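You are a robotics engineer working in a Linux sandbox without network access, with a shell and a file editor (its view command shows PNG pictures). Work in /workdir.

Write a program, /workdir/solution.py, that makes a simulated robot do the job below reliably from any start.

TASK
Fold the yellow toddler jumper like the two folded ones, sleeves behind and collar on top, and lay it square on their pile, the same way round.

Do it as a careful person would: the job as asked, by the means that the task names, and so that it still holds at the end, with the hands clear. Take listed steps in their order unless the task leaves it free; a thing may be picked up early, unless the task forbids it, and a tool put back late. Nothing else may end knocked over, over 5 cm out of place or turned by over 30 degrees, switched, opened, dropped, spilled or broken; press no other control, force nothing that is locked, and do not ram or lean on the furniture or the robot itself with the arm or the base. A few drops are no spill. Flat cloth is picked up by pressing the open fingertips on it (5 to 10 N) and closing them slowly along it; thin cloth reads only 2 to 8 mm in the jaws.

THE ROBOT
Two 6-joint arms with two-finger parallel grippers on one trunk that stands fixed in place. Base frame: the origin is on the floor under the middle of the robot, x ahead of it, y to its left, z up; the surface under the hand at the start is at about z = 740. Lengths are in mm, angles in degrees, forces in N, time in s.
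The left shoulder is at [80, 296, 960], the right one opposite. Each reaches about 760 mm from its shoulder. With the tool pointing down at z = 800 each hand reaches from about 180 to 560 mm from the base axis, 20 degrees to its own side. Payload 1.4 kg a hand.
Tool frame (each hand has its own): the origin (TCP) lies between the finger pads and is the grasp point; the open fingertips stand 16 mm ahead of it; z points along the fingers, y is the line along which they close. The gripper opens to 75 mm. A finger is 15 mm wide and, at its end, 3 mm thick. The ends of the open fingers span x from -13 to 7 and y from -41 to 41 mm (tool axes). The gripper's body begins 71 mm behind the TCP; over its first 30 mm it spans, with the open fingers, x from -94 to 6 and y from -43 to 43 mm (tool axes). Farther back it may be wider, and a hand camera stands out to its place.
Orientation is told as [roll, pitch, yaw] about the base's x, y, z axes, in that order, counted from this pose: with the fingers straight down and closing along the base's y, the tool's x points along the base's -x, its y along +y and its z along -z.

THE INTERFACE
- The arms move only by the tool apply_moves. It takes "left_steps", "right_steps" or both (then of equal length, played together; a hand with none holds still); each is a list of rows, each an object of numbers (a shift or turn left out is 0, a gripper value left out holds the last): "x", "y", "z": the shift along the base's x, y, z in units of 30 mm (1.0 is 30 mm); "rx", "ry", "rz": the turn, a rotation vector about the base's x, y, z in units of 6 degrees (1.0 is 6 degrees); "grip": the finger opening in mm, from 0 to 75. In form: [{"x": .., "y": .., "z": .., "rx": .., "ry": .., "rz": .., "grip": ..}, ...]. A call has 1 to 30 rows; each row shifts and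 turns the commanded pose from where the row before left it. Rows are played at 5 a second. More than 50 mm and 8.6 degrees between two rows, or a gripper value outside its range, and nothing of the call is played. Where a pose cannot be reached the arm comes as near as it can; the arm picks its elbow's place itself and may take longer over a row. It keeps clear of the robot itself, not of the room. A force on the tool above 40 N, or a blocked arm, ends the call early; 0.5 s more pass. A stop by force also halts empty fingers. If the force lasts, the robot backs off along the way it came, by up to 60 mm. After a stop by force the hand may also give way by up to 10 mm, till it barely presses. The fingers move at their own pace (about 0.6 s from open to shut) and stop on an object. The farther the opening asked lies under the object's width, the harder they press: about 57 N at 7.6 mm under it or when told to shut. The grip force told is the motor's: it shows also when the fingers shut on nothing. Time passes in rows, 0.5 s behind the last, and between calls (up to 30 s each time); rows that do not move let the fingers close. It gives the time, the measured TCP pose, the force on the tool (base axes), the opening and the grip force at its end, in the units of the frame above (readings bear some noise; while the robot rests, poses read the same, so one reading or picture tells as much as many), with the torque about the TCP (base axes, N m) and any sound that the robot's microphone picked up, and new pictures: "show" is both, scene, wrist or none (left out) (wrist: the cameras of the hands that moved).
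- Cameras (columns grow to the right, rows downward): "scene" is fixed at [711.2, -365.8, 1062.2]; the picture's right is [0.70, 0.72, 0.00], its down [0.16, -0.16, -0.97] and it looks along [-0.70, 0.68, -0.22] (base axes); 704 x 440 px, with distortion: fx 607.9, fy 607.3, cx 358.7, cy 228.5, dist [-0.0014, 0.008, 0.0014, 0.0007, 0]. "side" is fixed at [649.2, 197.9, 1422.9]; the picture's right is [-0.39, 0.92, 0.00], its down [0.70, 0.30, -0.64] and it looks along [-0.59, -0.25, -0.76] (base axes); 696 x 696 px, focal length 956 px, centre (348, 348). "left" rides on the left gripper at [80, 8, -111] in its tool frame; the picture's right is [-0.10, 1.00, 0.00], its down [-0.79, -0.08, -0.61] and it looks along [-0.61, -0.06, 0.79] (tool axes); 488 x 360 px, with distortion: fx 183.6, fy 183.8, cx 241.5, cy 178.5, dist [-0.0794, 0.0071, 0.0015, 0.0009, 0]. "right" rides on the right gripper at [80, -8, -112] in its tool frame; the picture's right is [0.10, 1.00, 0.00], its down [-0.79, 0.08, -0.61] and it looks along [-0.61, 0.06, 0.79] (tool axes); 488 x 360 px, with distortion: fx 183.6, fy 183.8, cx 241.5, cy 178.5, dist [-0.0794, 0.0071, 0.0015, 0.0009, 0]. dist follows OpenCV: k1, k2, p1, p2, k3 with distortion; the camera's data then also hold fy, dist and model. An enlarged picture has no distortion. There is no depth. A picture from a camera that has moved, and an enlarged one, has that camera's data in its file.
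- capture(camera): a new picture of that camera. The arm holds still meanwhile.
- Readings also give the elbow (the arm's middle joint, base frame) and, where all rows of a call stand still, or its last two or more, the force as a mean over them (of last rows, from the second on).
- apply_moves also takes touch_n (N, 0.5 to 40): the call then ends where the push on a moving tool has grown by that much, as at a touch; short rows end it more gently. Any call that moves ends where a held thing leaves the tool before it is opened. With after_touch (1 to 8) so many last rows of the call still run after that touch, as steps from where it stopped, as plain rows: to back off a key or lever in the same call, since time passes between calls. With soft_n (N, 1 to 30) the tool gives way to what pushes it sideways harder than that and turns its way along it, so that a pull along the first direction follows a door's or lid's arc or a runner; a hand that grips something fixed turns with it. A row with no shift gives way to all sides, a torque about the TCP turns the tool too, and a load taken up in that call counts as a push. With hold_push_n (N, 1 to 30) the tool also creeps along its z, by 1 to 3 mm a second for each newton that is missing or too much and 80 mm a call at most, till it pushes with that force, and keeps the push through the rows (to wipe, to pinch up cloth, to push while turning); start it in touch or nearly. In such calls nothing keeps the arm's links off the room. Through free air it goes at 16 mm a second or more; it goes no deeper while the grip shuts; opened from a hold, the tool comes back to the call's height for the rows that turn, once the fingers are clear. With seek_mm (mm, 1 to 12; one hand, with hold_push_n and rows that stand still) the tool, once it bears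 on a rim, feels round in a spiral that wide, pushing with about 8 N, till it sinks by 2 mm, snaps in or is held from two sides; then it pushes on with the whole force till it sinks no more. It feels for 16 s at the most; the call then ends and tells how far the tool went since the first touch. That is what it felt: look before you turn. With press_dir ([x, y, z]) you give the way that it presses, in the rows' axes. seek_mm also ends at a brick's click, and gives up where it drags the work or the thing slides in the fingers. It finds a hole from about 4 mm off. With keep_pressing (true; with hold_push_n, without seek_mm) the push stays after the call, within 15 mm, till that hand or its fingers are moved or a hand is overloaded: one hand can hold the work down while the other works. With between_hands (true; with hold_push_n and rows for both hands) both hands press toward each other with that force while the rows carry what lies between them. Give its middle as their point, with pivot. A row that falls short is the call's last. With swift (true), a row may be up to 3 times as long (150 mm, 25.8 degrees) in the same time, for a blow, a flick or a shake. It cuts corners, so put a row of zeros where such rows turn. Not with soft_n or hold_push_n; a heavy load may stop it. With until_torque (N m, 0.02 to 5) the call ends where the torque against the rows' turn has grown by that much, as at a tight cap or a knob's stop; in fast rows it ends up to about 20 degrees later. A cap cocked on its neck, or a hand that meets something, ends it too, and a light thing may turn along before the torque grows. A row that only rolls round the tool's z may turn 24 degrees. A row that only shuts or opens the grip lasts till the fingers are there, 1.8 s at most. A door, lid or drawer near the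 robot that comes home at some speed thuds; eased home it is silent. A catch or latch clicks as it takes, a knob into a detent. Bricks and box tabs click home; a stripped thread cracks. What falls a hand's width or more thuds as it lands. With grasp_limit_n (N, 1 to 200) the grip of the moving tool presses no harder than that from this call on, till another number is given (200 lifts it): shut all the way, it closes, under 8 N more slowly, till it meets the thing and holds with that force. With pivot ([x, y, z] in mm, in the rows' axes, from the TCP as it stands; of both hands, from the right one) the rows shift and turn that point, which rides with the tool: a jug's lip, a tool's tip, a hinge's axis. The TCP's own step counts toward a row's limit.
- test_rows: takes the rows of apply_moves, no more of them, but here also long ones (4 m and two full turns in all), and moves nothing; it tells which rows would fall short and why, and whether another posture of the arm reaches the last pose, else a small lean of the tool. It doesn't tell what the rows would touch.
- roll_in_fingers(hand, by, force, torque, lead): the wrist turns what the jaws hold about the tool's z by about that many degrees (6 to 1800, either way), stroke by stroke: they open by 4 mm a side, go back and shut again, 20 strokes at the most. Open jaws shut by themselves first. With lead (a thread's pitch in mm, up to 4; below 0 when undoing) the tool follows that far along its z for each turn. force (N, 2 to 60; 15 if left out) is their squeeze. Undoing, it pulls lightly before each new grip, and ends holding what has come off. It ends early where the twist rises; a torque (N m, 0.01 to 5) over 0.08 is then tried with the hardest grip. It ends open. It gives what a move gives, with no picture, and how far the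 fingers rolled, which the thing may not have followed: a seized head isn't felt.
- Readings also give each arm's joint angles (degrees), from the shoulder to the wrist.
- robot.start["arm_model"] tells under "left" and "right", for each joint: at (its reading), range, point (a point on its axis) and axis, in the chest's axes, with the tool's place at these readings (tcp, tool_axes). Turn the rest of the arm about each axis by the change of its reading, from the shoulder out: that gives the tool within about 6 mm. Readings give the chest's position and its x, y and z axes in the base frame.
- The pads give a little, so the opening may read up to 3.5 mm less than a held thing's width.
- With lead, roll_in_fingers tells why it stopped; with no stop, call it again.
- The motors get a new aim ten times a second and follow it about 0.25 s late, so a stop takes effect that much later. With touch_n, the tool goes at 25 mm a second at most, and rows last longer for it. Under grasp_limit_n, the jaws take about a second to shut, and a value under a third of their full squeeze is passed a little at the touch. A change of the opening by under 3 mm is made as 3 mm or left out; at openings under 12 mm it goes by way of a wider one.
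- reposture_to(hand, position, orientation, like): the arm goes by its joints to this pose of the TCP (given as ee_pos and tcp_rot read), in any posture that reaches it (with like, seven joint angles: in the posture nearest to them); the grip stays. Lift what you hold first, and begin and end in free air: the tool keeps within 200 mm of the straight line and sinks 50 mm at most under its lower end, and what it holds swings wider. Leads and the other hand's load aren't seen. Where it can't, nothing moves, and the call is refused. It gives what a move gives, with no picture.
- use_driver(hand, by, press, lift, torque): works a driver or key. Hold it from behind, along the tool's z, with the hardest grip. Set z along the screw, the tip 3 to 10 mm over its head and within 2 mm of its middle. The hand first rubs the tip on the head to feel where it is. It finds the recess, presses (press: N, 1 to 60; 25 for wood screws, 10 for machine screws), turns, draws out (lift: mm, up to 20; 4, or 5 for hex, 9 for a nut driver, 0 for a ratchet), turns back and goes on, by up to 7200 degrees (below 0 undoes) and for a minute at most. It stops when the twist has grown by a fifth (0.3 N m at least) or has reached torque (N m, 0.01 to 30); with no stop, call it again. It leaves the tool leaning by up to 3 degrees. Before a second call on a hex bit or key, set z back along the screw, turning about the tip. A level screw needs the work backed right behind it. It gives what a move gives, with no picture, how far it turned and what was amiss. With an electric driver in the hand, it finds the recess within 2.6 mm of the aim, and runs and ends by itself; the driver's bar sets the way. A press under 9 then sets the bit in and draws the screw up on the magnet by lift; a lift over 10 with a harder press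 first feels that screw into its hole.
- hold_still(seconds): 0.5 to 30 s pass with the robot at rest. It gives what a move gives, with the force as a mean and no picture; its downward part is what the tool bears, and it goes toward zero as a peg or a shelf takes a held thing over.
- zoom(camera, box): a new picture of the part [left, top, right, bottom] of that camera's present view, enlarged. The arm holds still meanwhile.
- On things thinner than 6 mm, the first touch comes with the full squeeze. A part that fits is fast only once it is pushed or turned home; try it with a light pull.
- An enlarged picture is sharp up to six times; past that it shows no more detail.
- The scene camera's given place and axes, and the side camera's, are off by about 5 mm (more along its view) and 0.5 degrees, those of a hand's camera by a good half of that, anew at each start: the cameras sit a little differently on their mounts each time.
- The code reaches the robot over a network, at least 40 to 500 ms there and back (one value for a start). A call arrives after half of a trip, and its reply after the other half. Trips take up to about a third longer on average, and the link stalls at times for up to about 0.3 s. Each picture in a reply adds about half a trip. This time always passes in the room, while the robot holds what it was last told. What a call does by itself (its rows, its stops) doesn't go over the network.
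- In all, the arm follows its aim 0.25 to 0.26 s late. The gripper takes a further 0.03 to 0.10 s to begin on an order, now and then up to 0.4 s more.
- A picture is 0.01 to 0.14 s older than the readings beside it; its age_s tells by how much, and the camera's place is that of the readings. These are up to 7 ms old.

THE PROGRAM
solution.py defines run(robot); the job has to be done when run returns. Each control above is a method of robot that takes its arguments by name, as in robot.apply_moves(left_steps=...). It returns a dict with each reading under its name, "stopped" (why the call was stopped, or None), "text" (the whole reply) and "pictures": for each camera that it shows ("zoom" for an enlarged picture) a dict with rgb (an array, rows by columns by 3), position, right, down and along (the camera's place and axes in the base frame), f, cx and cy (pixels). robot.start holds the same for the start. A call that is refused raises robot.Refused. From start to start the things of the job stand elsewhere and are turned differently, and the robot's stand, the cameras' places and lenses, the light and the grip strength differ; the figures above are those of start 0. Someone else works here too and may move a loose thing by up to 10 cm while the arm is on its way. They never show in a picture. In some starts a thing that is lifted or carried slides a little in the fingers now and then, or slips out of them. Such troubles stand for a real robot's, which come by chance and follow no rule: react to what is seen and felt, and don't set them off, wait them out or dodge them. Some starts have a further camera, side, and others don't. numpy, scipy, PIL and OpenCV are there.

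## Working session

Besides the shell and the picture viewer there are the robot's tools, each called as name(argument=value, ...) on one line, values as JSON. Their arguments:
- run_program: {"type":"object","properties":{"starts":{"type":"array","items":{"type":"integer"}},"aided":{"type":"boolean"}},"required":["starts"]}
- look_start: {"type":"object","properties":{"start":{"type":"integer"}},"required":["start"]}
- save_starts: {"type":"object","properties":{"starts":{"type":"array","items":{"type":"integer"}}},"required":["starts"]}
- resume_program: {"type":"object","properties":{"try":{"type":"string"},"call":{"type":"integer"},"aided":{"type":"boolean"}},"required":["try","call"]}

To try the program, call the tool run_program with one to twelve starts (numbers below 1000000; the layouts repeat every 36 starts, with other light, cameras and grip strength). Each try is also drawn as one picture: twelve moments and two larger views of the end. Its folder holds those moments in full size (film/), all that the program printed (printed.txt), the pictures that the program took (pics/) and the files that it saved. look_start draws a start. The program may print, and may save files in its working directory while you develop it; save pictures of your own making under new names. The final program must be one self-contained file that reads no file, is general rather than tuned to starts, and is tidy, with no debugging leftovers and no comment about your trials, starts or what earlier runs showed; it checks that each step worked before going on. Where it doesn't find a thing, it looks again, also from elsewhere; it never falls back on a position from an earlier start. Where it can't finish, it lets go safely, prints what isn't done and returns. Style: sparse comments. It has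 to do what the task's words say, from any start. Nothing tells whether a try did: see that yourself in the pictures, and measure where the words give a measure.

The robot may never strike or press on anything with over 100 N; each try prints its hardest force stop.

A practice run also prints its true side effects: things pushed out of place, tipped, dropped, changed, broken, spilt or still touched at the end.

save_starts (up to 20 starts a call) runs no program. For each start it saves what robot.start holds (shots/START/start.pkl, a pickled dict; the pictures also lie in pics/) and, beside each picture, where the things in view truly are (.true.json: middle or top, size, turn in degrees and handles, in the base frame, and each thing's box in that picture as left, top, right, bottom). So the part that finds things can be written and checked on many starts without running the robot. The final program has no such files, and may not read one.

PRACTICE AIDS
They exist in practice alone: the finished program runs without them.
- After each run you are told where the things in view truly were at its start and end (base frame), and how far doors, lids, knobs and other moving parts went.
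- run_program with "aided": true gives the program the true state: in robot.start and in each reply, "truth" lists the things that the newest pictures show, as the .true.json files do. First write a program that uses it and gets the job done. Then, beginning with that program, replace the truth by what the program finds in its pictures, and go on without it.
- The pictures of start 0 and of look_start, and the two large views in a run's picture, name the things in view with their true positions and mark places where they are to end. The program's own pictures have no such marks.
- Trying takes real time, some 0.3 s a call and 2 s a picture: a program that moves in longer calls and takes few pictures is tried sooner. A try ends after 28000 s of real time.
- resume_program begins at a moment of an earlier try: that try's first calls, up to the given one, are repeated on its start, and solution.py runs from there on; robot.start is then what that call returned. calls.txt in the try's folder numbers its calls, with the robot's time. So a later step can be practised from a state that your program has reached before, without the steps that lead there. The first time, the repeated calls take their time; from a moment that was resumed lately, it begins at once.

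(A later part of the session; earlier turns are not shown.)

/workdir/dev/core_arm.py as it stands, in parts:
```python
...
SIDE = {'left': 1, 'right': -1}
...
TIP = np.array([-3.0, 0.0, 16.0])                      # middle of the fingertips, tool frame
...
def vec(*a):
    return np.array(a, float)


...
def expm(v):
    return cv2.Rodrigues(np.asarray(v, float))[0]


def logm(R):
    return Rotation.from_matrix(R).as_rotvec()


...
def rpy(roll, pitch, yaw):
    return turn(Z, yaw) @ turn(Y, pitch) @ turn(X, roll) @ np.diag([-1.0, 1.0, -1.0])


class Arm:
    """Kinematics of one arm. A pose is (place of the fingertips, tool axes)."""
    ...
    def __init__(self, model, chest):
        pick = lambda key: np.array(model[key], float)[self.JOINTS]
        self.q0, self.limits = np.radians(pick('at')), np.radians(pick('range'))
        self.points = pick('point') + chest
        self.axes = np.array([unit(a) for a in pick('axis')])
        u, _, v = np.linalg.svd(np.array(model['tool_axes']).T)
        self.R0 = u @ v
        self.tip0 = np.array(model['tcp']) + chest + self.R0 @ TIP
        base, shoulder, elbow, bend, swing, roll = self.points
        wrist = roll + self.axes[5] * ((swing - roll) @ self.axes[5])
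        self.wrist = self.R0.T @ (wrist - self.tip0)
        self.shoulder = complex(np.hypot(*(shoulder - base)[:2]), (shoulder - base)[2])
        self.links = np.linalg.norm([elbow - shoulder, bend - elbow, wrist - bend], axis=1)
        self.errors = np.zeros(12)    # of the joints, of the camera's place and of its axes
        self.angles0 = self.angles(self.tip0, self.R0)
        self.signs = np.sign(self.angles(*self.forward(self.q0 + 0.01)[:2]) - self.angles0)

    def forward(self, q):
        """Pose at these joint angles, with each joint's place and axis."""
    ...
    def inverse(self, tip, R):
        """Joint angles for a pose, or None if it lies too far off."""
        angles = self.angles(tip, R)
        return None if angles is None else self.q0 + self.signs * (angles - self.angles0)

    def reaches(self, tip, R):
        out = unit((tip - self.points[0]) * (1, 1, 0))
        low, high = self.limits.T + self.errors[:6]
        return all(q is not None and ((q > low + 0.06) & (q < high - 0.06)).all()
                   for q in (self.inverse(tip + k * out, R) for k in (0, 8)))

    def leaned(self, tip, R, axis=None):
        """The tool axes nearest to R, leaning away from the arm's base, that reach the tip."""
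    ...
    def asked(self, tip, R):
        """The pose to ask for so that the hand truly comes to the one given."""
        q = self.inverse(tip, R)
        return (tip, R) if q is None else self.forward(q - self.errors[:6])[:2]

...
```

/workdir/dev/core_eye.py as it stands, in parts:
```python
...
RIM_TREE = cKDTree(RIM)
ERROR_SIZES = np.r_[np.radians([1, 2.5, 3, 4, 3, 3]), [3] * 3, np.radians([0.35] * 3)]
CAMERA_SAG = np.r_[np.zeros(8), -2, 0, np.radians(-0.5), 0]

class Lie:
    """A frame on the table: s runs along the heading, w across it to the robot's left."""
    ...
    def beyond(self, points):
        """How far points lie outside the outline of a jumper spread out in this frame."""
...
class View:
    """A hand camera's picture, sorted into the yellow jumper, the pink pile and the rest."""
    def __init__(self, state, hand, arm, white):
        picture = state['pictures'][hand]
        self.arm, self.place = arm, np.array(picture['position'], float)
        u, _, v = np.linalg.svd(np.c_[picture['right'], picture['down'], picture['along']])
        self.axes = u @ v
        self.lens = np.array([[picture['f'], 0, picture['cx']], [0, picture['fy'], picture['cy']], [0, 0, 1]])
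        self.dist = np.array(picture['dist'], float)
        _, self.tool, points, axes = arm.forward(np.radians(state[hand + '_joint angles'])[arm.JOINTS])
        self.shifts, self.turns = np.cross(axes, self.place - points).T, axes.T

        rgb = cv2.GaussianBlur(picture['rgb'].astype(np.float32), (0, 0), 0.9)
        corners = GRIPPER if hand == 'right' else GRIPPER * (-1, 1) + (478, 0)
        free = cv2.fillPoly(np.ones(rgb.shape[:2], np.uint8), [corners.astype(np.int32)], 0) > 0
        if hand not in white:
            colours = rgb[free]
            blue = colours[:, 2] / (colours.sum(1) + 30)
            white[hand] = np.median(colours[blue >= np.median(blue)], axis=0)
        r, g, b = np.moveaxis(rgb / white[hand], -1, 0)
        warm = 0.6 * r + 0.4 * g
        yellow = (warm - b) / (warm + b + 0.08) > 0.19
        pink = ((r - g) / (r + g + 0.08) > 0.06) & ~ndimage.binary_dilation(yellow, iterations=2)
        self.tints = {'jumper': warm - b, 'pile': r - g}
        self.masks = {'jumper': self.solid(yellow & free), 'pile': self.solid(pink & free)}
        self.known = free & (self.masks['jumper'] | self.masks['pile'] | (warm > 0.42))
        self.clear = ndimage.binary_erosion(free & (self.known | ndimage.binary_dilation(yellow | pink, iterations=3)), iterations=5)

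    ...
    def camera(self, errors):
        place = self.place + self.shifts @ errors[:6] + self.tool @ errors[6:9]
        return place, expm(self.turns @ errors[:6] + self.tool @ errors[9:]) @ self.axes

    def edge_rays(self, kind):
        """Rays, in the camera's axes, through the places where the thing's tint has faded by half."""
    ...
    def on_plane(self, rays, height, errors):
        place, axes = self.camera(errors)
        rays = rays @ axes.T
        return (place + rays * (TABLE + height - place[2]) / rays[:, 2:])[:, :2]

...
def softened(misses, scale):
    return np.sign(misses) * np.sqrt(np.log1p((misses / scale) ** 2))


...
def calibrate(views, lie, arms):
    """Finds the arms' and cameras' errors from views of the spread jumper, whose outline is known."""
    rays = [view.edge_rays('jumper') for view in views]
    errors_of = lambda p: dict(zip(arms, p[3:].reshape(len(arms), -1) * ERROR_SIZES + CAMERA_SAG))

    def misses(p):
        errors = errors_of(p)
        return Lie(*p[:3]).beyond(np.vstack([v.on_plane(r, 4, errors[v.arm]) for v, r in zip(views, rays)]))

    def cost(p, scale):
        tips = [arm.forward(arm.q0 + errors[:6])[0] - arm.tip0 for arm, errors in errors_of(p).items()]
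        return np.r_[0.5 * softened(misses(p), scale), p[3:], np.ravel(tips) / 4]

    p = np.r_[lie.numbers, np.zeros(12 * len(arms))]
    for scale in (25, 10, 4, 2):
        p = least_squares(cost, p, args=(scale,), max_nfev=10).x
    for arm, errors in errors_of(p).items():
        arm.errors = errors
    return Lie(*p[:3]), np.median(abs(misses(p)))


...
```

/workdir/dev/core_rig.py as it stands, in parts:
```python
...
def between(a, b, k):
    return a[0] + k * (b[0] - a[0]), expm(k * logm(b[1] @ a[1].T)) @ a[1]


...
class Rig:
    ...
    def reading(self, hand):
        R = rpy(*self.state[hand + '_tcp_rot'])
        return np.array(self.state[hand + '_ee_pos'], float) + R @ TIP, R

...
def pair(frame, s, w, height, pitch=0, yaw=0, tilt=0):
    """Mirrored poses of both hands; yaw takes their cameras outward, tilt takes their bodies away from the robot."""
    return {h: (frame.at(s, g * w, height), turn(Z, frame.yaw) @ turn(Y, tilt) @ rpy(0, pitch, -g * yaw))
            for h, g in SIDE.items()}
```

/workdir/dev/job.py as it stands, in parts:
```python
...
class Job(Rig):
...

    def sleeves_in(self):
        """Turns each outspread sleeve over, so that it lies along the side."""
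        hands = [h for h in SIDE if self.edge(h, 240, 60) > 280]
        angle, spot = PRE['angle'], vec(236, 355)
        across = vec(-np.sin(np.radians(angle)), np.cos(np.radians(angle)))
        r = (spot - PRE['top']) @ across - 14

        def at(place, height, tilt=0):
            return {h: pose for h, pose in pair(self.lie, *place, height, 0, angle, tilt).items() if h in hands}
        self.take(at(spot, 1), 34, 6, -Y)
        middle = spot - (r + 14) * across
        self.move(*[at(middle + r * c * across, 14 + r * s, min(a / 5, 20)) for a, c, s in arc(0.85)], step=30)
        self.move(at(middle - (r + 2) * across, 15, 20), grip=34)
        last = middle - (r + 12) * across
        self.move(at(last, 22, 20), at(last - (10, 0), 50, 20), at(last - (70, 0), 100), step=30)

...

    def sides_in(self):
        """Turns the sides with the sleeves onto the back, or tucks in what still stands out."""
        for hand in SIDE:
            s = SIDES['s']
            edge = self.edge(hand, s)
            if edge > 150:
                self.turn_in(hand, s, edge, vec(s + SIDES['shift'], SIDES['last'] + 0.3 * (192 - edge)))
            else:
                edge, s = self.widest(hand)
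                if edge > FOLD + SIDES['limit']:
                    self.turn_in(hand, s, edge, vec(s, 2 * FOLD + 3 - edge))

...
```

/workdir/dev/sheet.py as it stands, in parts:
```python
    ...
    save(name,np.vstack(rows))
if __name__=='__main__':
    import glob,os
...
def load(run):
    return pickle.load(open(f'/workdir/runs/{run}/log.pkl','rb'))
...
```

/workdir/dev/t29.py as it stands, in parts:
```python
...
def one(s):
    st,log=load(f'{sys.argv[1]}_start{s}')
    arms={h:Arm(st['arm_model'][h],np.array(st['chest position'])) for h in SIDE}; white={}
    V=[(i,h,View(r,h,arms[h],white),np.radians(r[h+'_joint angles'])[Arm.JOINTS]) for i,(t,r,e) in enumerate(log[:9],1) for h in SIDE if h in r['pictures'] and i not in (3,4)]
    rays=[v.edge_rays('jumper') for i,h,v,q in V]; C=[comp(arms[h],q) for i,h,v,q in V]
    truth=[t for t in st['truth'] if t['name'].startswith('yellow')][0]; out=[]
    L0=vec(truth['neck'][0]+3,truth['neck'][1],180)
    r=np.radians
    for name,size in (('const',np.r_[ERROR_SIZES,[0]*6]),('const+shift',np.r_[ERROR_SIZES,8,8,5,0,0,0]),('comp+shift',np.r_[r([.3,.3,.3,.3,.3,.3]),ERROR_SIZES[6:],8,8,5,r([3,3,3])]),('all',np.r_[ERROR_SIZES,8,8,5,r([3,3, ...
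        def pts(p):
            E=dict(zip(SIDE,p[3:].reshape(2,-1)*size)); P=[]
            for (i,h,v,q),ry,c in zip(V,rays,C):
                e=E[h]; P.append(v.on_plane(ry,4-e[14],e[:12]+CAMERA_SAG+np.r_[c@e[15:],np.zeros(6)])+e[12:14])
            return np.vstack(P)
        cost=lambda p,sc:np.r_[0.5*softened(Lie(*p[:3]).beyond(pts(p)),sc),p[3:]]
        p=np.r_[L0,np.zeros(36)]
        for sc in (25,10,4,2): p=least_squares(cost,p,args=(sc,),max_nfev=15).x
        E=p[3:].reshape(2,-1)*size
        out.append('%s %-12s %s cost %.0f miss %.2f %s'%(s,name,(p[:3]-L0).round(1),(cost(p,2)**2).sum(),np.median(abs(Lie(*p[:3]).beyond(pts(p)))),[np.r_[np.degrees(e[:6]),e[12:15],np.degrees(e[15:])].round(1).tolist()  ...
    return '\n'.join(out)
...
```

View /workdir/start0/pics/000_scene.png

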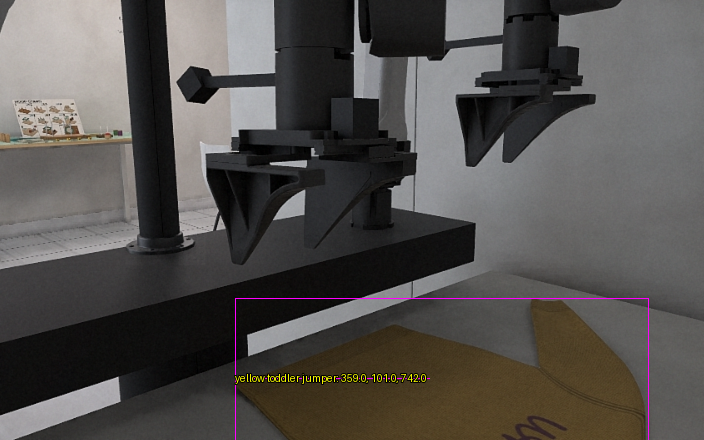

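```bash
cd /workdir/dev && ls ../runs/025_start20 && ls ../runs/025_start20/film && cat ../runs/025_start20/printed.txt | head -30; grep "NOTE\|TRUTH" ../runs/025_start20/log.txt; cat ../shots/12/pics/000_scene.true.json | head -c 2500; python3 tv.py 025 20 survey:0,survey:1,survey:2,survey:3,survey:4 240 1.21 6
```

```text
calls.txt
film
film.png
log.pkl
log.txt
pics
printed.txt
solution.py
00_0s.png
01_20s.png
02_31s.png
03_48s.png
04_72s.png
05_89s.png
06_100s.png
07_118s.png
08_143s.png
09_168s.png
10_181s.png
11_195s.png
lay_on_pile was cut short: out of reach
NOTE variant {'s': 178, 'shift': -5, 'roll': 5, 'top': 52, 'last': 2, 'limit': 14, 'bite': 27, 'opening': 32} {'tilt': 8, 'bite': 35, 'opening': 56, 'force': 5, 'skew': 31, 'held': -76, 'end': 30, 'drop': 14, 'w': 52}
TRUTH {'centre': [363.0, 50.0, 742.0], 'corners': [[262.0, -304.0, 742.0], [448.0, -197.0, 741.0], [448.0, 297.0, 741.0], [262.0, 404.0, 742.0]], 'top_z': 750.0, 'neck': [546.0, 50.0, 742.0], 'lies_open': 1.0}
TRUTH {'centre': [363.0, 50.0, 742.0], 'corners': [[262.0, -304.0, 742.0], [448.0, -197.0, 741.0], [448.0, 297.0, 741.0], [262.0, 404.0, 742.0]], 'top_z': 750.0, 'neck': [546.0, 50.0, 742.0], 'lies_open': 1.0}
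TRUTH {'centre': [363.0, 50.0, 742.0], 'corners': [[262.0, -304.0, 742.0], [448.0, -197.0, 741.0], [448.0, 297.0, 741.0], [262.0, 404.0, 742.0]], 'top_z': 750.0, 'neck': [546.0, 50.0, 742.0], 'lies_open': 1.0}
NOTE jumper [544.4  45.2 179.5] miss 0.8 18 [array([ 1.6,  0.8, -0.9,  1.2,  2.1,  0.4]), array([ 0.1,  0.8, -0.9,  2.4,  1. , -2.8])]
NOTE moved? 88 [1.7 3.2 4. ]
NOTE pinch 0 [3.6, 3.6]
TRUTH {'centre': [343.0, 50.0, 744.0], 'corners': [[192.0, -141.0, 749.0], [495.0, -100.0, 755.0], [494.0, 200.0, 756.0], [191.0, 241.0, 749.0]], 'top_z': 765.0, 'neck': [537.0, 50.0, 742.0], 'lies_open': 0.9}
TRUTH {'centre': [343.0, 50.0, 744.0], 'corners': [[192.0, -141.0, 749.0], [495.0, -100.0, 755.0], [494.0, 200.0, 756.0], [191.0, 241.0, 749.0]], 'top_z': 765.0, 'neck': [537.0, 50.0, 742.0], 'lies_open': 0.9}
TRUTH {'centre': [343.0, 50.0, 744.0], 'corners': [[192.0, -141.0, 749.0], [495.0, -100.0, 755.0], [494.0, 200.0, 756.0], [191.0, 241.0, 749.0]], 'top_z': 765.0, 'neck': [537.0, 50.0, 742.0], 'lies_open': 0.9}
NOTE body [534.   45.5 179.6 359.4] miss 1.1 5.8
NOTE moved? 22 [2.3 2.5 3. ]
NOTE pinch 0 [2.4, 2.0]
TRUTH {'centre': [437.0, 3.0, 745.0], 'corners': [[323.0, -181.0, 749.0], [631.0, -88.0, 745.0], [553.0, 179.0, 747.0], [263.0, 115.0, 745.0]], 'top_z': 771.0, 'neck': [256.0, -37.0, 742.0], 'lies_open': 0.78}
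TRUTH {'centre': [437.0, 3.0, 745.0], 'corners': [[323.0, -181.0, 749.0], [631.0, -88.0, 745.0], [553.0, 179.0, 747.0], [263.0, 115.0, 745.0]], 'top_z': 771.0, 'neck': [256.0, -37.0, 742.0], 'lies_open': 0.78}
TRUTH {'centre': [437.0, 3.0, 745.0], 'corners': [[323.0, -181.0, 749.0], [631.0, -88.0, 745.0], [553.0, 179.0, 747.0], [263.0, 115.0, 745.0]], 'top_z': 771.0, 'neck': [256.0, -37.0, 742.0], 'lies_open': 0.78}
NOTE body [246.4 -43.5  13.2 356.9] miss 1.3 3.0
NOTE widths [[148, 165, 174, 183, 170, 149, 139], [153, 160, 186, 176, 154, 146, 130]]
NOTE turn in left [178. 178. 173.   6.]
NOTE moved? 24 [ 1.5 13.6 16.6]
NOTE pinch 0 [4.0]
NOTE turn in right [178. 185. 173.   4.]
NOTE moved? 16 [1.4 1.7 8.8]
NOTE pinch 0 [3.2]
TRUTH {'centre': [438.0, 0.0, 750.0], 'corners': [[319.0, -132.0, 752.0], [614.0, -60.0, 744.0], [580.0, 131.0, 752.0], [253.0, 41.0, 745.0]], 'top_z': 780.0, 'neck': [256.0, -37.0, 742.0], 'lies_open': 0.46}
TRUTH {'centre': [438.0, 0.0, 750.0], 'corners': [[319.0, -132.0, 752.0], [614.0, -60.0, 744.0], [580.0, 131.0, 752.0], [253.0, 41.0, 745.0]], 'top_z': 780.0, 'neck': [256.0, -37.0, 742.0], 'lies_open': 0.46}
TRUTH {'centre': [438.0, 0.0, 750.0], 'corners': [[319.0, -132.0, 752.0], [614.0, -60.0, 744.0], [580.0, 131.0, 752.0], [253.0, 41.0, 745.0]], 'top_z': 780.0, 'neck': [256.0, -37.0, 742.0], 'lies_open': 0.46}
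NOTE widths [[92, 86, 82, 83, 85, 91, 88], [104, 92, 88, 89, 92, 96, 100]]
NOTE turn in right [ 60. 111.  60.  72.]
NOTE moved? 54 [ 5.3 17.3 35.4]
NOTE pinch 0 [2.4]
TRUTH {'centre': [437.0, 0.0, 750.0], 'corners': [[308.0, -124.0, 756.0], [614.0, -60.0, 744.0], [580.0, 131.0, 752.0], [257.0, 48.0, 749.0]], 'top_z': 778.0, 'neck': [256.0, -37.0, 742.0], 'lies_open': 0.46}
TRUTH {'centre': [437.0, 0.0, 750.0], 'corners': [[308.0, -124.0, 756.0], [614.0, -60.0, 744.0], [580.0, 131.0, 752.0], [257.0, 48.0, 749.0]], 'top_z': 778.0, 'neck': [256.0, -37.0, 742.0], 'lies_open': 0.46}
TRUTH {'centre': [437.0, 0.0, 750.0], 'corners': [[308.0, -124.0, 756.0], [614.0, -60.0, 744.0], [580.0, 131.0, 752.0], [257.0, 48.0, 749.0]], 'top_z': 778.0, 'neck': [256.0, -37.0, 742.0], 'lies_open': 0.46}
NOTE widths [[89, 87, 82, 82, 84, 91, 88], [94, 88, 89, 89, 91, 94, 98]]
NOTE strip middle [421.  -5.] yaw 12.4 size 352 x 176 out 11 first 16 hem 352
NOTE moved? 12 [4.7 5.8 7.2]
NOTE pinch 0 [2.8, 2.4]
TRUTH {'centre': [521.0, 21.0, 757.0], 'corners': [[481.0, -75.0, 764.0], [662.0, 5.0, 742.0], [590.0, 126.0, 749.0], [443.0, 92.0, 761.0]], 'top_z': 795.0, 'neck': [635.0, 48.0, 742.0], 'lies_open': 0.26}
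TRUTH {'centre': [521.0, 21.0, 757.0], 'corners': [[481.0, -75.0, 764.0], [662.0, 5.0, 742.0], [590.0, 126.0, 749.0], [443.0, 92.0, 761.0]], 'top_z': 795.0, 'neck': [635.0, 48.0, 742.0], 'lies_open': 0.26}
TRUTH {'centre': [521.0, 21.0, 757.0], 'corners': [[481.0, -75.0, 764.0], [662.0, 5.0, 742.0], [590.0, 126.0, 749.0], [443.0, 92.0, 761.0]], 'top_z': 795.0, 'neck': [635.0, 48.0, 742.0], 'lies_open': 0.26}
NOTE pile middle [ 293. -458.] yaw 0.2 size 170 x 170 out 4
NOTE packet middle [534.  20.] yaw 17.5 size 176 x 195 out 11
NOTE moved? 60 [ 4.8 19.7 61.9]
NOTE clamp 8.4 [456.  37. 723.]
NOTE STOP out of reach
TRUTH {'centre': [284.0, -441.0, 805.0], 'corners': [[218.0, -528.0, 811.0], [360.0, -543.0, 805.0], [366.0, -348.0, 776.0], [221.0, -352.0, 808.0]], 'top_z': 838.0, 'neck': [387.0, -449.0, 793.0], 'lies_open': 0.25}
TRUTH {'centre': [284.0, -441.0, 805.0], 'corners': [[218.0, -528.0, 811.0], [360.0, -543.0, 805.0], [366.0, -348.0, 776.0], [221.0, -352.0, 808.0]], 'top_z': 838.0, 'neck': [387.0, -449.0, 793.0], 'lies_open': 0.25}
NOTE on pile middle [ 290. -445.] yaw -2.9 size 174 x 193 out 12 off [-2. 13.]
{"time_s": 0.0, "things": [{"name": "yellow toddler jumper", "centre": [463.0, 50.0, 742.0], "corners": [[362.0, -304.0, 742.0], [548.0, -197.0, 741.0], [548.0, 297.0, 741.0], [362.0, 404.0, 742.0]], "top_z": 750.0, "own_corners": [[362.0, 403.0, 746.0], [362.0, -303.0, 746.0], [605.0, -115.0, 741.0], [605.0, 214.0, 741.0]], "lies_open": 1.0, "neck": [646.0, 50.0, 742.0], "box": [238, 284, 672, 459]}]}
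```

View /workdir/v/a.png

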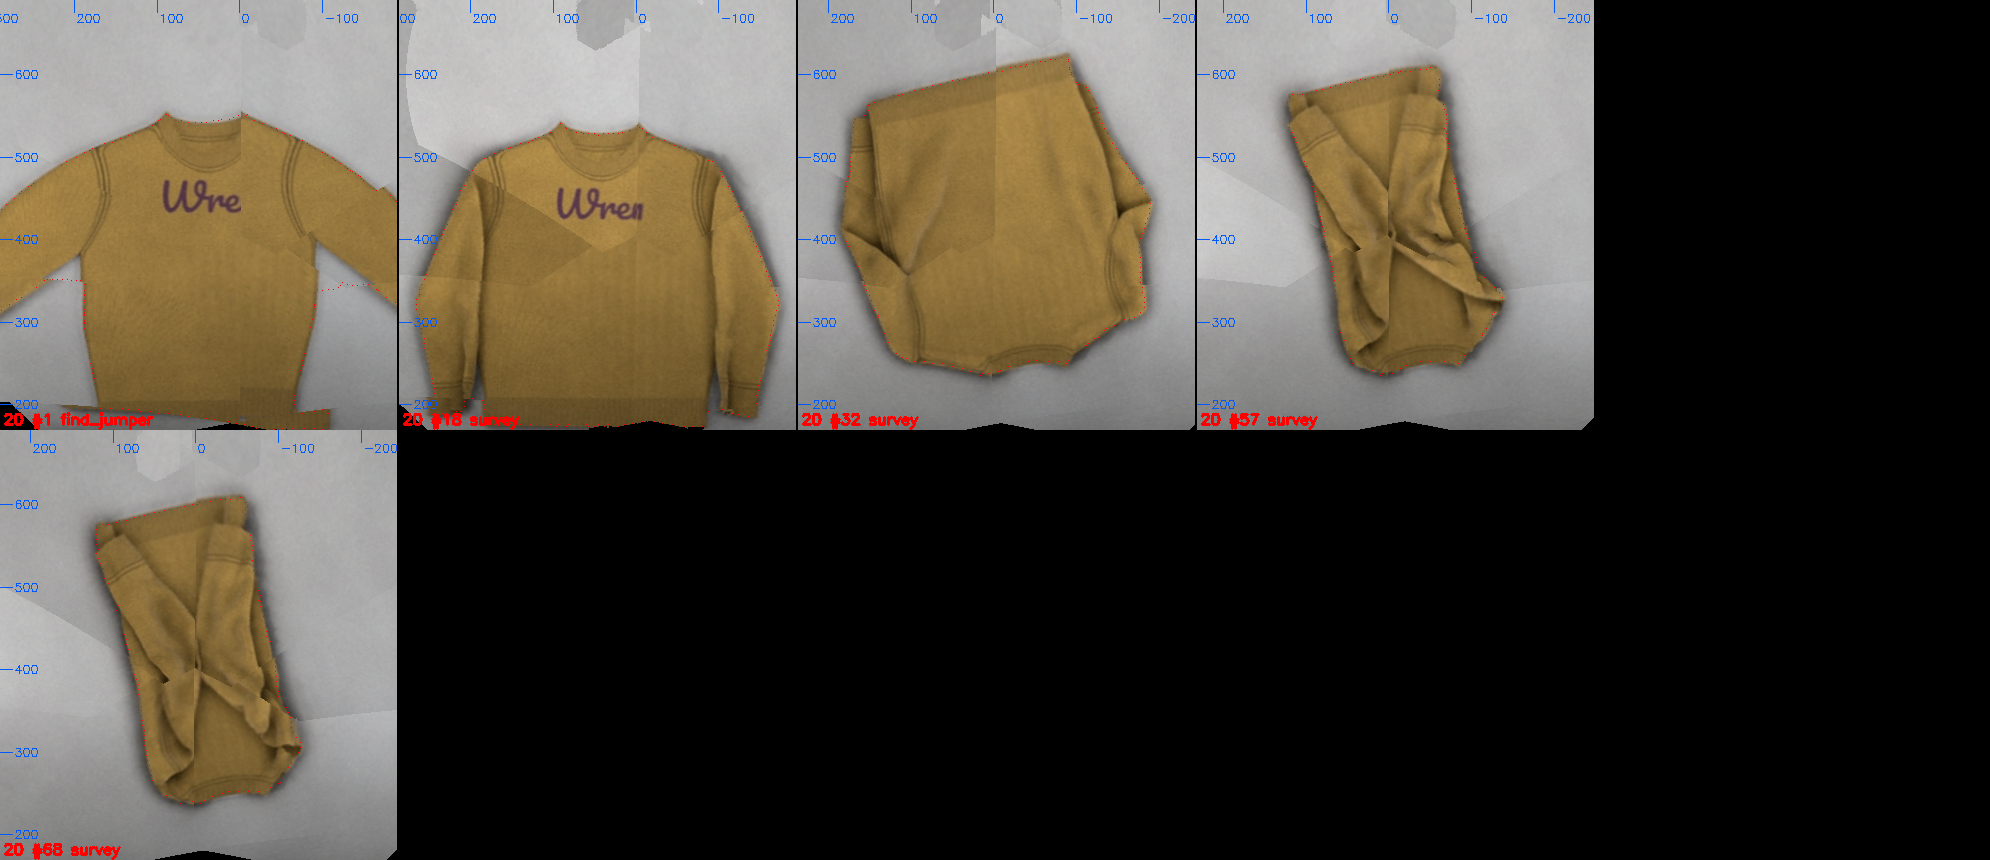

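View /workdir/runs/025_start20/film.png

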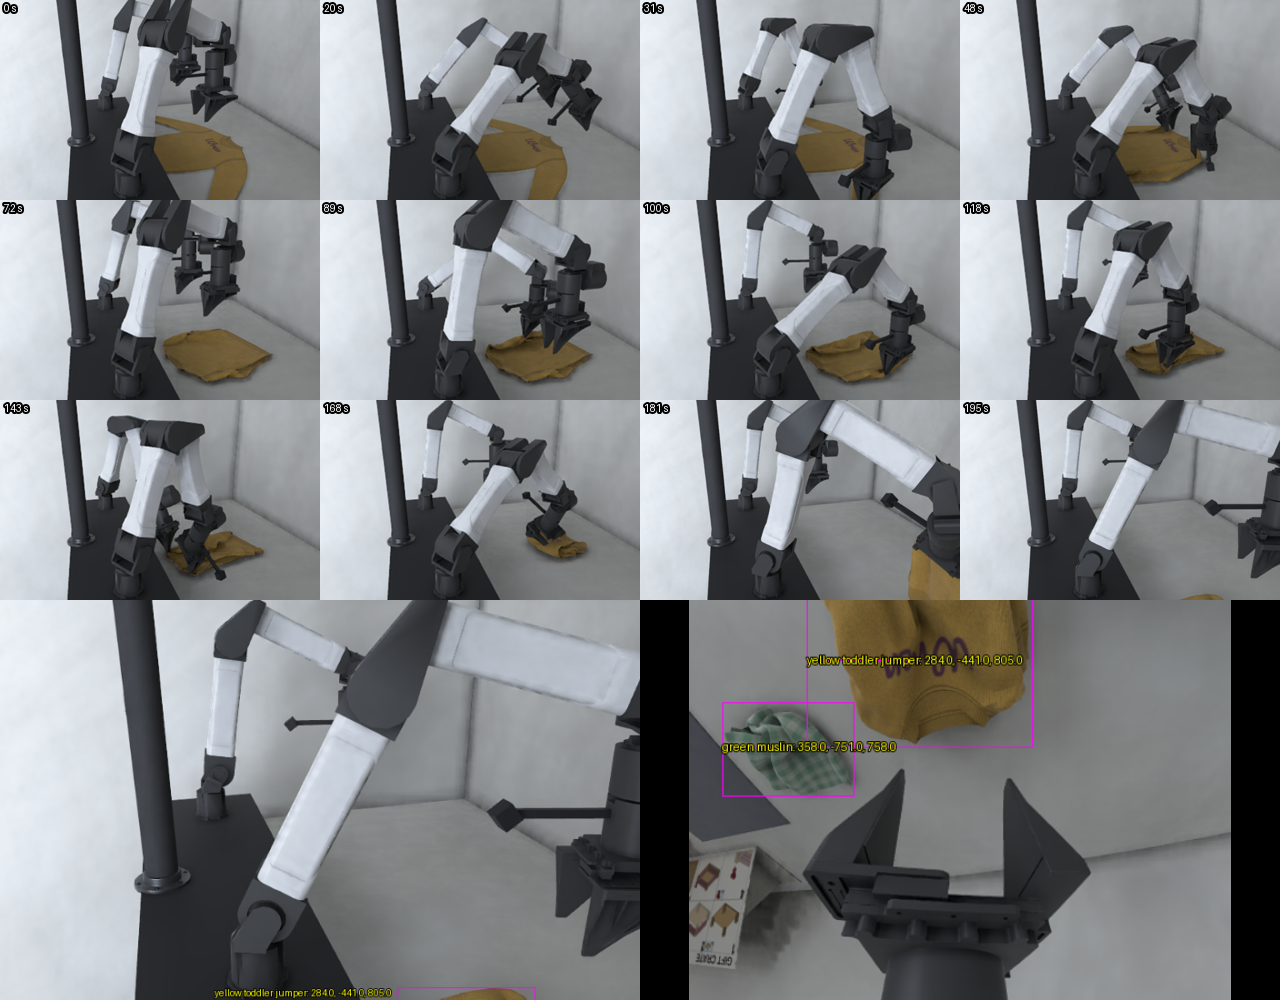

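```bash
cd /workdir && grep -h "    |" runs/025_start*/log.txt runs/018_start*/log.txt | sort | uniq -c | sort -rn | head -30; for s in 12 13 14 15 16 17 18 19 20 21 22 23; do grep -A8 -B3 "blocked" runs/025_start$s/log.txt | cut -c1-170 | head -30; done | head -120
```

```text
     61     | stops so far: 1
      1     | right hand out of reach, approached as far as the arm can: row 19 (row 19: the arm would meet the robot's body; short by 3.0 mm and 0.0 degrees)
      1     | right hand out of reach, approached as far as the arm can: row 19 (row 19: the arm would meet the robot's body; short by 14.0 mm and 1.0 degrees)
      1     | right hand out of reach, approached as far as the arm can: row 1 (row 1: the arm would meet the robot's body; short by 7.0 mm and 0.0 degrees)
      1     | right hand out of reach, approached as far as the arm can: row 1 (row 1: joint 6 at its end (1 is at the shoulder); short by 1.0 mm and 4.0 degrees)
#27 turn_over apply_moves t=60.6 real 312 
    l 8 tip [ 673.2  164.6 1134.4] [49.1, -47.6, -89.8] err [-3.7 -2.7 -0.2] F [-2.8, 0.9, -2.7] w 2.5 56.1
    r 8 tip [ 727.1  -75.3 1079.9] [-66.0, -41.3, 120.3] err [ -3.6   2.  -16.3] F [-4.2, 0.6, -1.1] w 2.3 56.6
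#28 turn_over apply_moves t=67.6 real 374 stopped in row 28 (right hand): the arm was blocked; the commanded pose is now the measured one
    l 28 tip [345.5  87.2 838.6] [-1.5, -38.2, -63.4] err [ 3.2 -9.7  9.4] F [0.9, 0.1, 0.4] w 2.4 56.0
    r 28 tip [ 378.6 -142.3  815.9] [7.4, -30.6, 81.9] err [-11.8   3.3  -5.6] F [-0.4, -0.5, -0.7] w 2.2 56.1
    | stops so far: 1
NOTE STOP stopped in row 28 (right hand): the arm was blocked; the commanded pose is now the measured one
#29 set_down apply_moves t=68.5 real 385 
    l 1 tip [346.6  87.2 836.1] [-1.2, -38.1, -63.4] err [0.7 0.4 1.5] F [-0.4, 0.4, 0.9] w 2.4 55.7
    | stops so far: 1
#30 set_down apply_moves t=69.6 real 396 
    l 2 tip [346.8  87.6 836.1] [-1.2, -38.1, -63.4] err [0.9 0.8 1.5] F [0.0, 0.1, 0.3] w 36.4 0.1
    r 2 tip [ 385.5 -141.9  817.8] [6.3, -30.5, 82.3] err [5.5 0.1 4.4] F [-1.0, -1.5, -0.8] w 36.2 0.1
    | stops so far: 1
#31 set_down apply_moves t=70.7 real 402 
```

```bash
cd /workdir/dev && cat > t30.py <<'E'
from sheet import load
exec(open('core_arm.py').read()+open('core_eye.py').read()+open('core_rig.py').read())
st,log=load('026_start17'); arms={h:Arm(st['arm_model'][h],np.array(st['chest position'])) for h in SIDE}
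def show(a,y=0):
    P=pair(Lie(0,y,0),*a); o=[]
    for h in SIDE:
        p,R=P[h]; R2=arms[h].leaned(p,R); q=np.degrees(arms[h].inverse(p,R2))
        cam=p+R2@(vec(80,8*SIDE[h],-111)-TIP)
        o.append('%s el %.0f lean %.0f cam %s'%(h[0],q[2],np.degrees(np.linalg.norm(logm(R2@R.T))),cam.round()))
    print(a,o)
for a in ((330,125,205),(470,200,190),(530,115,170,-10,25),(365, 135, 160, -30, 0), (280, 200, 100, 10, -30), (400, 200, 100, -30, 45),(400, 170, 100, 0, 90), (540, 125, 150, -40, 90), (600, 120, 110, -40, 0),
  (490,115,150,0,25),(480,115,150,0,45),(500,115,140,0,45),(500,115,150,-10,45),(510,115,150,-10,60),(520,130,150,-20,60),(500,120,130,0,60),(450,200,190),(440,200,200)): show(a)
E
python3 t30.py
```

```text
(330, 125, 205) ['l el 87 lean 0 cam [ 247.  133. 1072.]', 'r el 87 lean 0 cam [ 247. -133. 1072.]']
(470, 200, 190) ['l el 54 lean 3 cam [ 381.  210. 1053.]', 'r el 54 lean 3 cam [ 381. -210. 1053.]']
(530, 115, 170, -10, 25) ['l el 35 lean 4 cam [ 432.  169. 1013.]', 'r el 35 lean 4 cam [ 432. -169. 1013.]']
(365, 135, 160, -30, 0) ['l el 120 lean 0 cam [230. 143. 968.]', 'r el 120 lean 0 cam [ 230. -143.  968.]']
(280, 200, 100, 10, -30) ['l el 121 lean 0 cam [224. 177. 979.]', 'r el 121 lean 0 cam [ 224. -177.  979.]']
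(400, 200, 100, -30, 45) ['l el 127 lean 0 cam [310. 301. 908.]', 'r el 127 lean 0 cam [ 310. -301.  908.]']
(400, 170, 100, 0, 90) ['l el 97 lean 0 cam [408. 253. 967.]', 'r el 97 lean 0 cam [ 408. -253.  967.]']
(540, 125, 150, -40, 90) ['l el 52 lean 0 cam [548. 270. 934.]', 'r el 52 lean 0 cam [ 548. -270.  934.]']
(600, 120, 110, -40, 0) ['l el 78 lean 0 cam [455. 128. 894.]', 'r el 78 lean 0 cam [ 455. -128.  894.]']
(490, 115, 150, 0, 25) ['l el 39 lean 5 cam [ 408.  162. 1009.]', 'r el 39 lean 5 cam [ 408. -162. 1009.]']
(480, 115, 150, 0, 45) ['l el 42 lean 3 cam [ 421.  182. 1013.]', 'r el 42 lean 3 cam [ 421. -182. 1013.]']
(500, 115, 140, 0, 45) ['l el 41 lean 6 cam [435. 184. 999.]', 'r el 41 lean 6 cam [ 435. -184.  999.]']
(500, 115, 150, -10, 45) ['l el 49 lean 0 cam [ 432.  194. 1001.]', 'r el 49 lean 0 cam [ 432. -194. 1001.]']
(510, 115, 150, -10, 60) ['l el 42 lean 0 cam [ 465.  209. 1001.]', 'r el 42 lean 0 cam [ 465. -209. 1001.]']
(520, 130, 150, -20, 60) ['l el 62 lean 0 cam [466. 239. 981.]', 'r el 62 lean 0 cam [ 466. -239.  981.]']
(500, 120, 130, 0, 60) ['l el 39 lean 3 cam [459. 198. 994.]', 'r el 39 lean 3 cam [ 459. -198.  994.]']
(450, 200, 190) ['l el 57 lean 0 cam [ 367.  208. 1057.]', 'r el 57 lean 0 cam [ 367. -208. 1057.]']
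(440, 200, 200) ['l el 60 lean 0 cam [ 357.  208. 1067.]', 'r el 60 lean 0 cam [ 357. -208. 1067.]']
```

```bash
cd /workdir/dev && cp job.py job_025.py && cp core_arm.py core_arm_025.py && cp core_eye.py core_eye_025.py && cp core_rig.py core_rig_025.py && python3 - <<'E'
import re
s=open('core_arm.py').read()
s=s.replace("self.errors = np.zeros(12)    # of the joints, of the camera's place and of its axes","self.errors = np.zeros(15)    # of the joints, of the camera's place and axes, and of the arm's place")
s=s.replace("for q in (self.inverse(tip + k * out, R) for k in (0, 8)))","for q in (self.inverse(tip - self.errors[12:] + k * out, R) for k in (0, 8)))")
s=s.replace("""        q = self.inverse(tip, R)
        return (tip, R) if q is None else""","""        q = self.inverse(tip - self.errors[12:], R)
        return (tip, R) if q is None else""")
open('core_arm.py','w').write(s)
s=open('core_eye.py').read()
s=s.replace("np.radians([0.35] * 3)]","np.radians([0.35] * 3), 8, 8, 5]")
s=s.replace("np.radians(-0.5), 0]","np.radians(-0.5), np.zeros(4)]")
s=s.replace("""self.tool @ errors[6:9]
        return place, expm(self.turns @ errors[:6] + self.tool @ errors[9:]) @ self.axes""","""self.tool @ errors[6:9] + errors[12:]
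        return place, expm(self.turns @ errors[:6] + self.tool @ errors[9:12]) @ self.axes""")
s=s.replace("np.zeros(12 * len(arms))","np.zeros(len(ERROR_SIZES) * len(arms))")
open('core_eye.py','w').write(s)
E
cat > t31.py <<'E'
import sys,pickle
from sheet import load
from multiprocessing import Pool
exec(open('core_arm.py').read()+open('core_eye.py').read()+open('core_rig.py').read())
def one(s):
    st,log=load(f'{sys.argv[1]}_start{s}')
    arms={h:Arm(st['arm_model'][h],np.array(st['chest position'])) for h in SIDE}; white={}
    skip=(3,4) if sys.argv[1]<'027' else ()
    V=[(h,View(r,h,arms[h],white)) for i,(t,r,e) in enumerate(log[:9],1) for h in SIDE if h in r['pictures'] and i not in skip]
    rays=[v.edge_rays('jumper') for h,v in V]
    truth=[t for t in st['truth'] if t['name'].startswith('yellow')][0]; out=[]
    L0=vec(truth['neck'][0]+3,truth['neck'][1],180)
    for name,shift,tips in (('old',(0,0,0),4),('shift+tips4',(8,8,5),4),('shift+tips8',(8,8,5),8),('shift',(8,8,5),1e3),('shift z2+tips4',(8,8,2),4)):
        size=np.r_[ERROR_SIZES[:12],shift]
        err=lambda p:dict(zip(SIDE,p[3:].reshape(2,-1)*size+CAMERA_SAG))
        def pts(p):
            E=err(p); return np.vstack([v.on_plane(ry,4,E[h]) for (h,v),ry in zip(V,rays)])
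        cost=lambda p,sc:np.r_[0.5*softened(Lie(*p[:3]).beyond(pts(p)),sc),p[3:],np.ravel([arms[h].forward(arms[h].q0+e[:6])[0]-arms[h].tip0 for h,e in err(p).items()])/tips]
        p=np.r_[L0,np.zeros(30)]
        for sc in (25,10,4,2): p=least_squares(cost,p,args=(sc,),max_nfev=12).x
        E=err(p); zs=[]; k=0; prev=None
        for i,(t,r,e) in enumerate(log,1):
            k=k+1 if t==prev else 0; prev=t
            if t.endswith('pinch') and k==1 and t.split('/')[0] in('sleeves_in','turn_over','sides_in'):
                for h in SIDE:
                    arms[h].errors=E[h]
                    R=rpy(*r[h+'_tcp_rot']); read=(np.array(r[h+'_ee_pos'])+R@TIP,R)
                    q,R=between(arms[h].asked(*read),read,2)
                    if q[2]<775: zs.append(q[2]+min((R@vec(x,0,0))[2] for x in (-6,8))-740-abs(R[2,1])*17)
        out.append((name,p[:3]-L0,np.median(abs(Lie(*p[:3]).beyond(pts(p)))),zs[:6]))
    return out
if __name__=='__main__':
    with Pool(2) as P: R=P.map(one,sys.argv[2].split(','))
    for k in range(len(R[0])):
        d=np.array([r[k][1] for r in R]); z=np.concatenate([r[k][3] for r in R])
        print(R[0][k][0],'lie mean',d.mean(0).round(1),'sd',d.std(0).round(1),'miss %.2f'%np.mean([r[k][2] for r in R]),'z mean %.1f sd %.1f'%(z.mean(),z.std()),'range',z.min().round(),z.max().round())
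    for s,r in zip(sys.argv[2].split(','),R): print(s,[ (np.round(x[1]).astype(int).tolist(),np.round(x[3]).astype(int).tolist()) for x in r[:2]+r[3:4]])
E
time python3 t31.py 025 12,13,14,15,16,17,18,19,20,21,22,23
```

```text
old lie mean [-0.5  0.8 -0. ] sd [ 5.6 10.8  1.4] miss 0.74 z mean 0.8 sd 1.4 range -3.0 4.0
shift+tips4 lie mean [0.2 0.6 0.1] sd [5.3 1.9 0.3] miss 0.69 z mean 0.6 sd 1.9 range -6.0 4.0
shift+tips8 lie mean [0.2 1.  0.1] sd [5.6 3.1 0.3] miss 0.68 z mean 0.5 sd 1.9 range -6.0 5.0
shift lie mean [0.2 1.2 0.1] sd [5.7 4.3 0.4] miss 0.67 z mean 0.5 sd 1.8 range -5.0 5.0
shift z2+tips4 lie mean [0.2 0.6 0.1] sd [5.3 1.9 0.3] miss 0.70 z mean 0.6 sd 1.6 range -5.0 4.0
12 [([-3, 16, 2], [1, -1, 1, 4, 3, 3]), ([1, 2, 0], [1, -6, 1, -2, 3, -4]), ([1, 10, 1], [1, -5, 1, -3, 3, -3])]
13 [([-2, 6, 1], [0, 2, 0, 1, 0, 3]), ([-2, 1, 0], [0, 3, 0, 1, 1, 4]), ([-3, -1, 0], [0, 3, 0, 1, 1, 3])]
14 [([0, -19, -3], [1, 0, 2, -3, 2, -1]), ([2, -4, -1], [1, 0, 2, -3, 1, -1]), ([2, -7, -1], [0, -1, 1, -3, 0, -1])]
15 [([8, 14, 2], [2, 0, 4, 0, 3, 1]), ([6, 4, 1], [2, 0, 4, 0, 3, 0]), ([6, 5, 1], [2, 0, 3, 0, 3, 0])]
16 [([-10, 0, 0], [1, 1, -1, 1, 2, 1]), ([-10, 0, 0], [1, 1, -1, 1, 2, 1]), ([-11, 2, 0], [0, 0, -1, 1, 2, 1])]
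17 [([0, 1, 0], [1, 1, 1, 1, 2, 1]), ([0, 1, 0], [1, 1, 1, 1, 2, 1]), ([0, 2, 0], [2, 1, 1, 1, 2, 1])]
18 [([1, -14, -2], [-1, 0, -1, -2, 0]), ([4, -1, 0], [-2, -1, -1, -3, -1]), ([5, -2, 0], [-2, -1, -1, -3, -1])]
19 [([13, 11, 1], [1, 0, 2, 0, 3, 1]), ([12, 2, 0], [3, 0, 2, 0, 4, 1]), ([13, 6, 0], [3, 0, 2, 0, 5, 1])]
20 [([-5, -1, 0], [1, 1, -1, 1, 1, 0]), ([-5, 1, 0], [0, 0, -1, 0, 0, -1]), ([-5, 2, 0], [0, -1, -1, 0, 0, 0])]
21 [([-2, 6, 1], [0, 2, 0, 3, 2, 3]), ([-2, 2, 0], [1, 2, 1, 3, 2, 3]), ([-2, 1, 0], [1, 2, 1, 3, 2, 3])]
22 [([-2, 5, 1], [1, 1, 0, 1, 0, 2]), ([-3, 0, 0], [1, 2, 0, 1, 1, 3]), ([-3, 0, 0], [1, 2, 0, 1, 1, 3])]
23 [([-3, -15, -2], [1, -1, 0, -2, 3, -3]), ([-1, -1, 0], [1, -1, 0, -3, 3, -3]), ([-1, -3, 0], [1, -1, 0, -3, 2, -3])]
real	4m1.420s
user	7m59.071s
sys	0m0.252s
```

```bash
cd /workdir/dev && sed -i 's/np.radians(\[0.35\] \* 3), 8, 8, 5\]/np.radians([0.35] * 3), 8, 8, 1]/' core_eye.py && sed -n 1,20p job_018.py; grep -n "def sleeves_in" -A95 job_018.py; grep -h "turn in\|variant" ../runs/018_start*/log.txt | head -70
```

```text
FOLD = 92
STOP = None
FLIP = dict(half=116, twist=0, far=710, end=285, tilt=0, inset=13)
SIDES = dict(s=178, shift=-5, roll=20, top=52, last=12, repairs=1, limit=13)
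PRE = dict(on=True, angle=27, top=(35, 135))
HALF = dict(w=70, inset=12, over=13, drag=30, yaw=80)
CARRY = dict(depth=28, tilt=55)


def top_edge(w):
    """How far below the collar's top the shoulder line runs at this distance from the middle."""
    return np.interp(w, OUTLINE[:13, 1], OUTLINE[:13, 0])


def side_edge(s):
    return np.interp(s, OUTLINE[16:21, 0], OUTLINE[16:21, 1])


NOTE variant 122 (35, 135) 27 16 {'w': 70, 'inset': 12, 'over': 13, 'drag': 30, 'yaw': 80}
NOTE variant 122 (38, 143) 25 16 {'w': 70, 'inset': 12, 'over': 5, 'drag': 30, 'yaw': 80}
NOTE turn in left [178. 207. 173.  11.] 3.6 0
NOTE turn in right [178. 189. 173.  17.] 4.1 0
NOTE turn in left [290. 114. 290.  71.] 2.8 0
NOTE variant 128 (39, 146) 25 16 {'w': 62, 'inset': 12, 'over': 13, 'drag': 30, 'yaw': 80}
NOTE turn in left [178. 214. 173.  10.] 3.8 0
NOTE turn in right [178. 199. 173.  14.] 3.8 0
NOTE turn in left [280. 107. 280.  78.] 3.4 0
NOTE turn in right [320. 112. 320.  73.] 6.5 0
NOTE variant 119 (36, 138) 28 16 {'w': 70, 'inset': 12, 'over': 13, 'drag': 30, 'yaw': 80}
NOTE turn in left [178. 184. 173.  18.] 3.6 0
NOTE turn in right [178. 200. 173.  14.] 3.3 0
NOTE turn in left [300. 129. 300.  56.] 3.6 0
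NOTE turn in right [340. 110. 340.  75.] 3.9 0
NOTE variant 122 (35, 135) 27 8 {'w': 70, 'inset': 12, 'over': 5, 'drag': 30, 'yaw': 80}
NOTE turn in left [178. 199. 173.   6.] 3.5 0
NOTE turn in right [178. 193. 173.   8.] 3.5 0
NOTE turn in left [320. 106. 320.  79.] 6.3 0
NOTE variant 122 (38, 143) 25 8 {'w': 62, 'inset': 12, 'over': 13, 'drag': 30, 'yaw': 80}
NOTE turn in left [178. 199. 173.   6.] 4.3 0
NOTE turn in right [178. 205. 173.   4.] 2.6 0
NOTE variant 128 (39, 146) 25 8 {'w': 70, 'inset': 12, 'over': 13, 'drag': 30, 'yaw': 80}
NOTE turn in left [178. 202. 173.   5.] 4.0 0
NOTE turn in right [178. 190. 173.   9.] 3.4 0
NOTE turn in left [300. 112. 300.  73.] 4.3 0
NOTE turn in right [ 70. 120.  70.  65.] 3.8 0
NOTE variant 119 (36, 138) 28 8 {'w': 70, 'inset': 12, 'over': 5, 'drag': 30, 'yaw': 80}
NOTE turn in left [178. 190. 173.   8.] 4.2 0
NOTE turn in right [178. 202. 173.   5.] 3.5 0
NOTE variant 122 (35, 135) 27 12 {'w': 62, 'inset': 12, 'over': 13, 'drag': 30, 'yaw': 80}
NOTE turn in left [178. 193. 173.  12.] 4.8 0
NOTE turn in right [178. 197. 173.  11.] 3.2 0
NOTE variant 122 (38, 143) 25 12 {'w': 70, 'inset': 12, 'over': 13, 'drag': 30, 'yaw': 80}
NOTE turn in left [178. 205. 173.   8.] 3.9 0
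NOTE turn in right [178. 184. 173.  14.] 3.7 0
NOTE turn in right [310. 108. 310.  77.] 4.6 0
NOTE variant 128 (39, 146) 25 12 {'w': 70, 'inset': 12, 'over': 5, 'drag': 30, 'yaw': 80}
NOTE turn in left [178. 210. 173.   6.] 3.6 0
NOTE turn in right [178. 194. 173.  12.] 3.9 0
NOTE turn in left [320. 107. 320.  78.] 4.4 0
NOTE variant 119 (36, 138) 28 12 {'w': 62, 'inset': 12, 'over': 13, 'drag': 30, 'yaw': 80}
NOTE turn in left [178. 187. 173.  13.] 3.8 0
NOTE turn in right [178. 199. 173.  10.] 3.6 0
NOTE turn in left [310. 111. 310.  74.] 4.8 0
NOTE turn in right [290. 108. 290.  77.] 3.8 0
```

```bash
cd /workdir/dev && python3 tv.py 018 12,13,14,15,16,17,18,19,20,21,22,23 survey:3 150 0.92 10 c
```

```text
Traceback (most recent call last):
  File "/workdir/dev/tv.py", line 49, in <module>
    ims.append(label(ortho(st,items,68 if 'check_pile' in t else 18 if 'packet' in t else height,half,scale,None if small or len(sys.argv)>7 else (170,690)),f'{s} #{i} {t.split("/")[0]}'))
                     ~~~~~^^^^^^^^^^^^^^^^^^^^^^^^^^^^^^^^^^^^^^^^^^^^^^^^^^^^^^^^^^^^^^^^^^^^^^^^^^^^^^^^^^^^^^^^^^^^^^^^^^^^^^^^^^^^^^^^^^^^^^^^^^^^^^^^^^
  File "/workdir/dev/tv.py", line 19, in ortho
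    m=top_view([v for v,_ in views],'jumper',height)
  File "<string>", line 244, in top_view
  File "<string>", line 230, in sample
  File "<string>", line 203, in camera
ValueError: operands could not be broadcast together with shapes (3,) (0,) 
```

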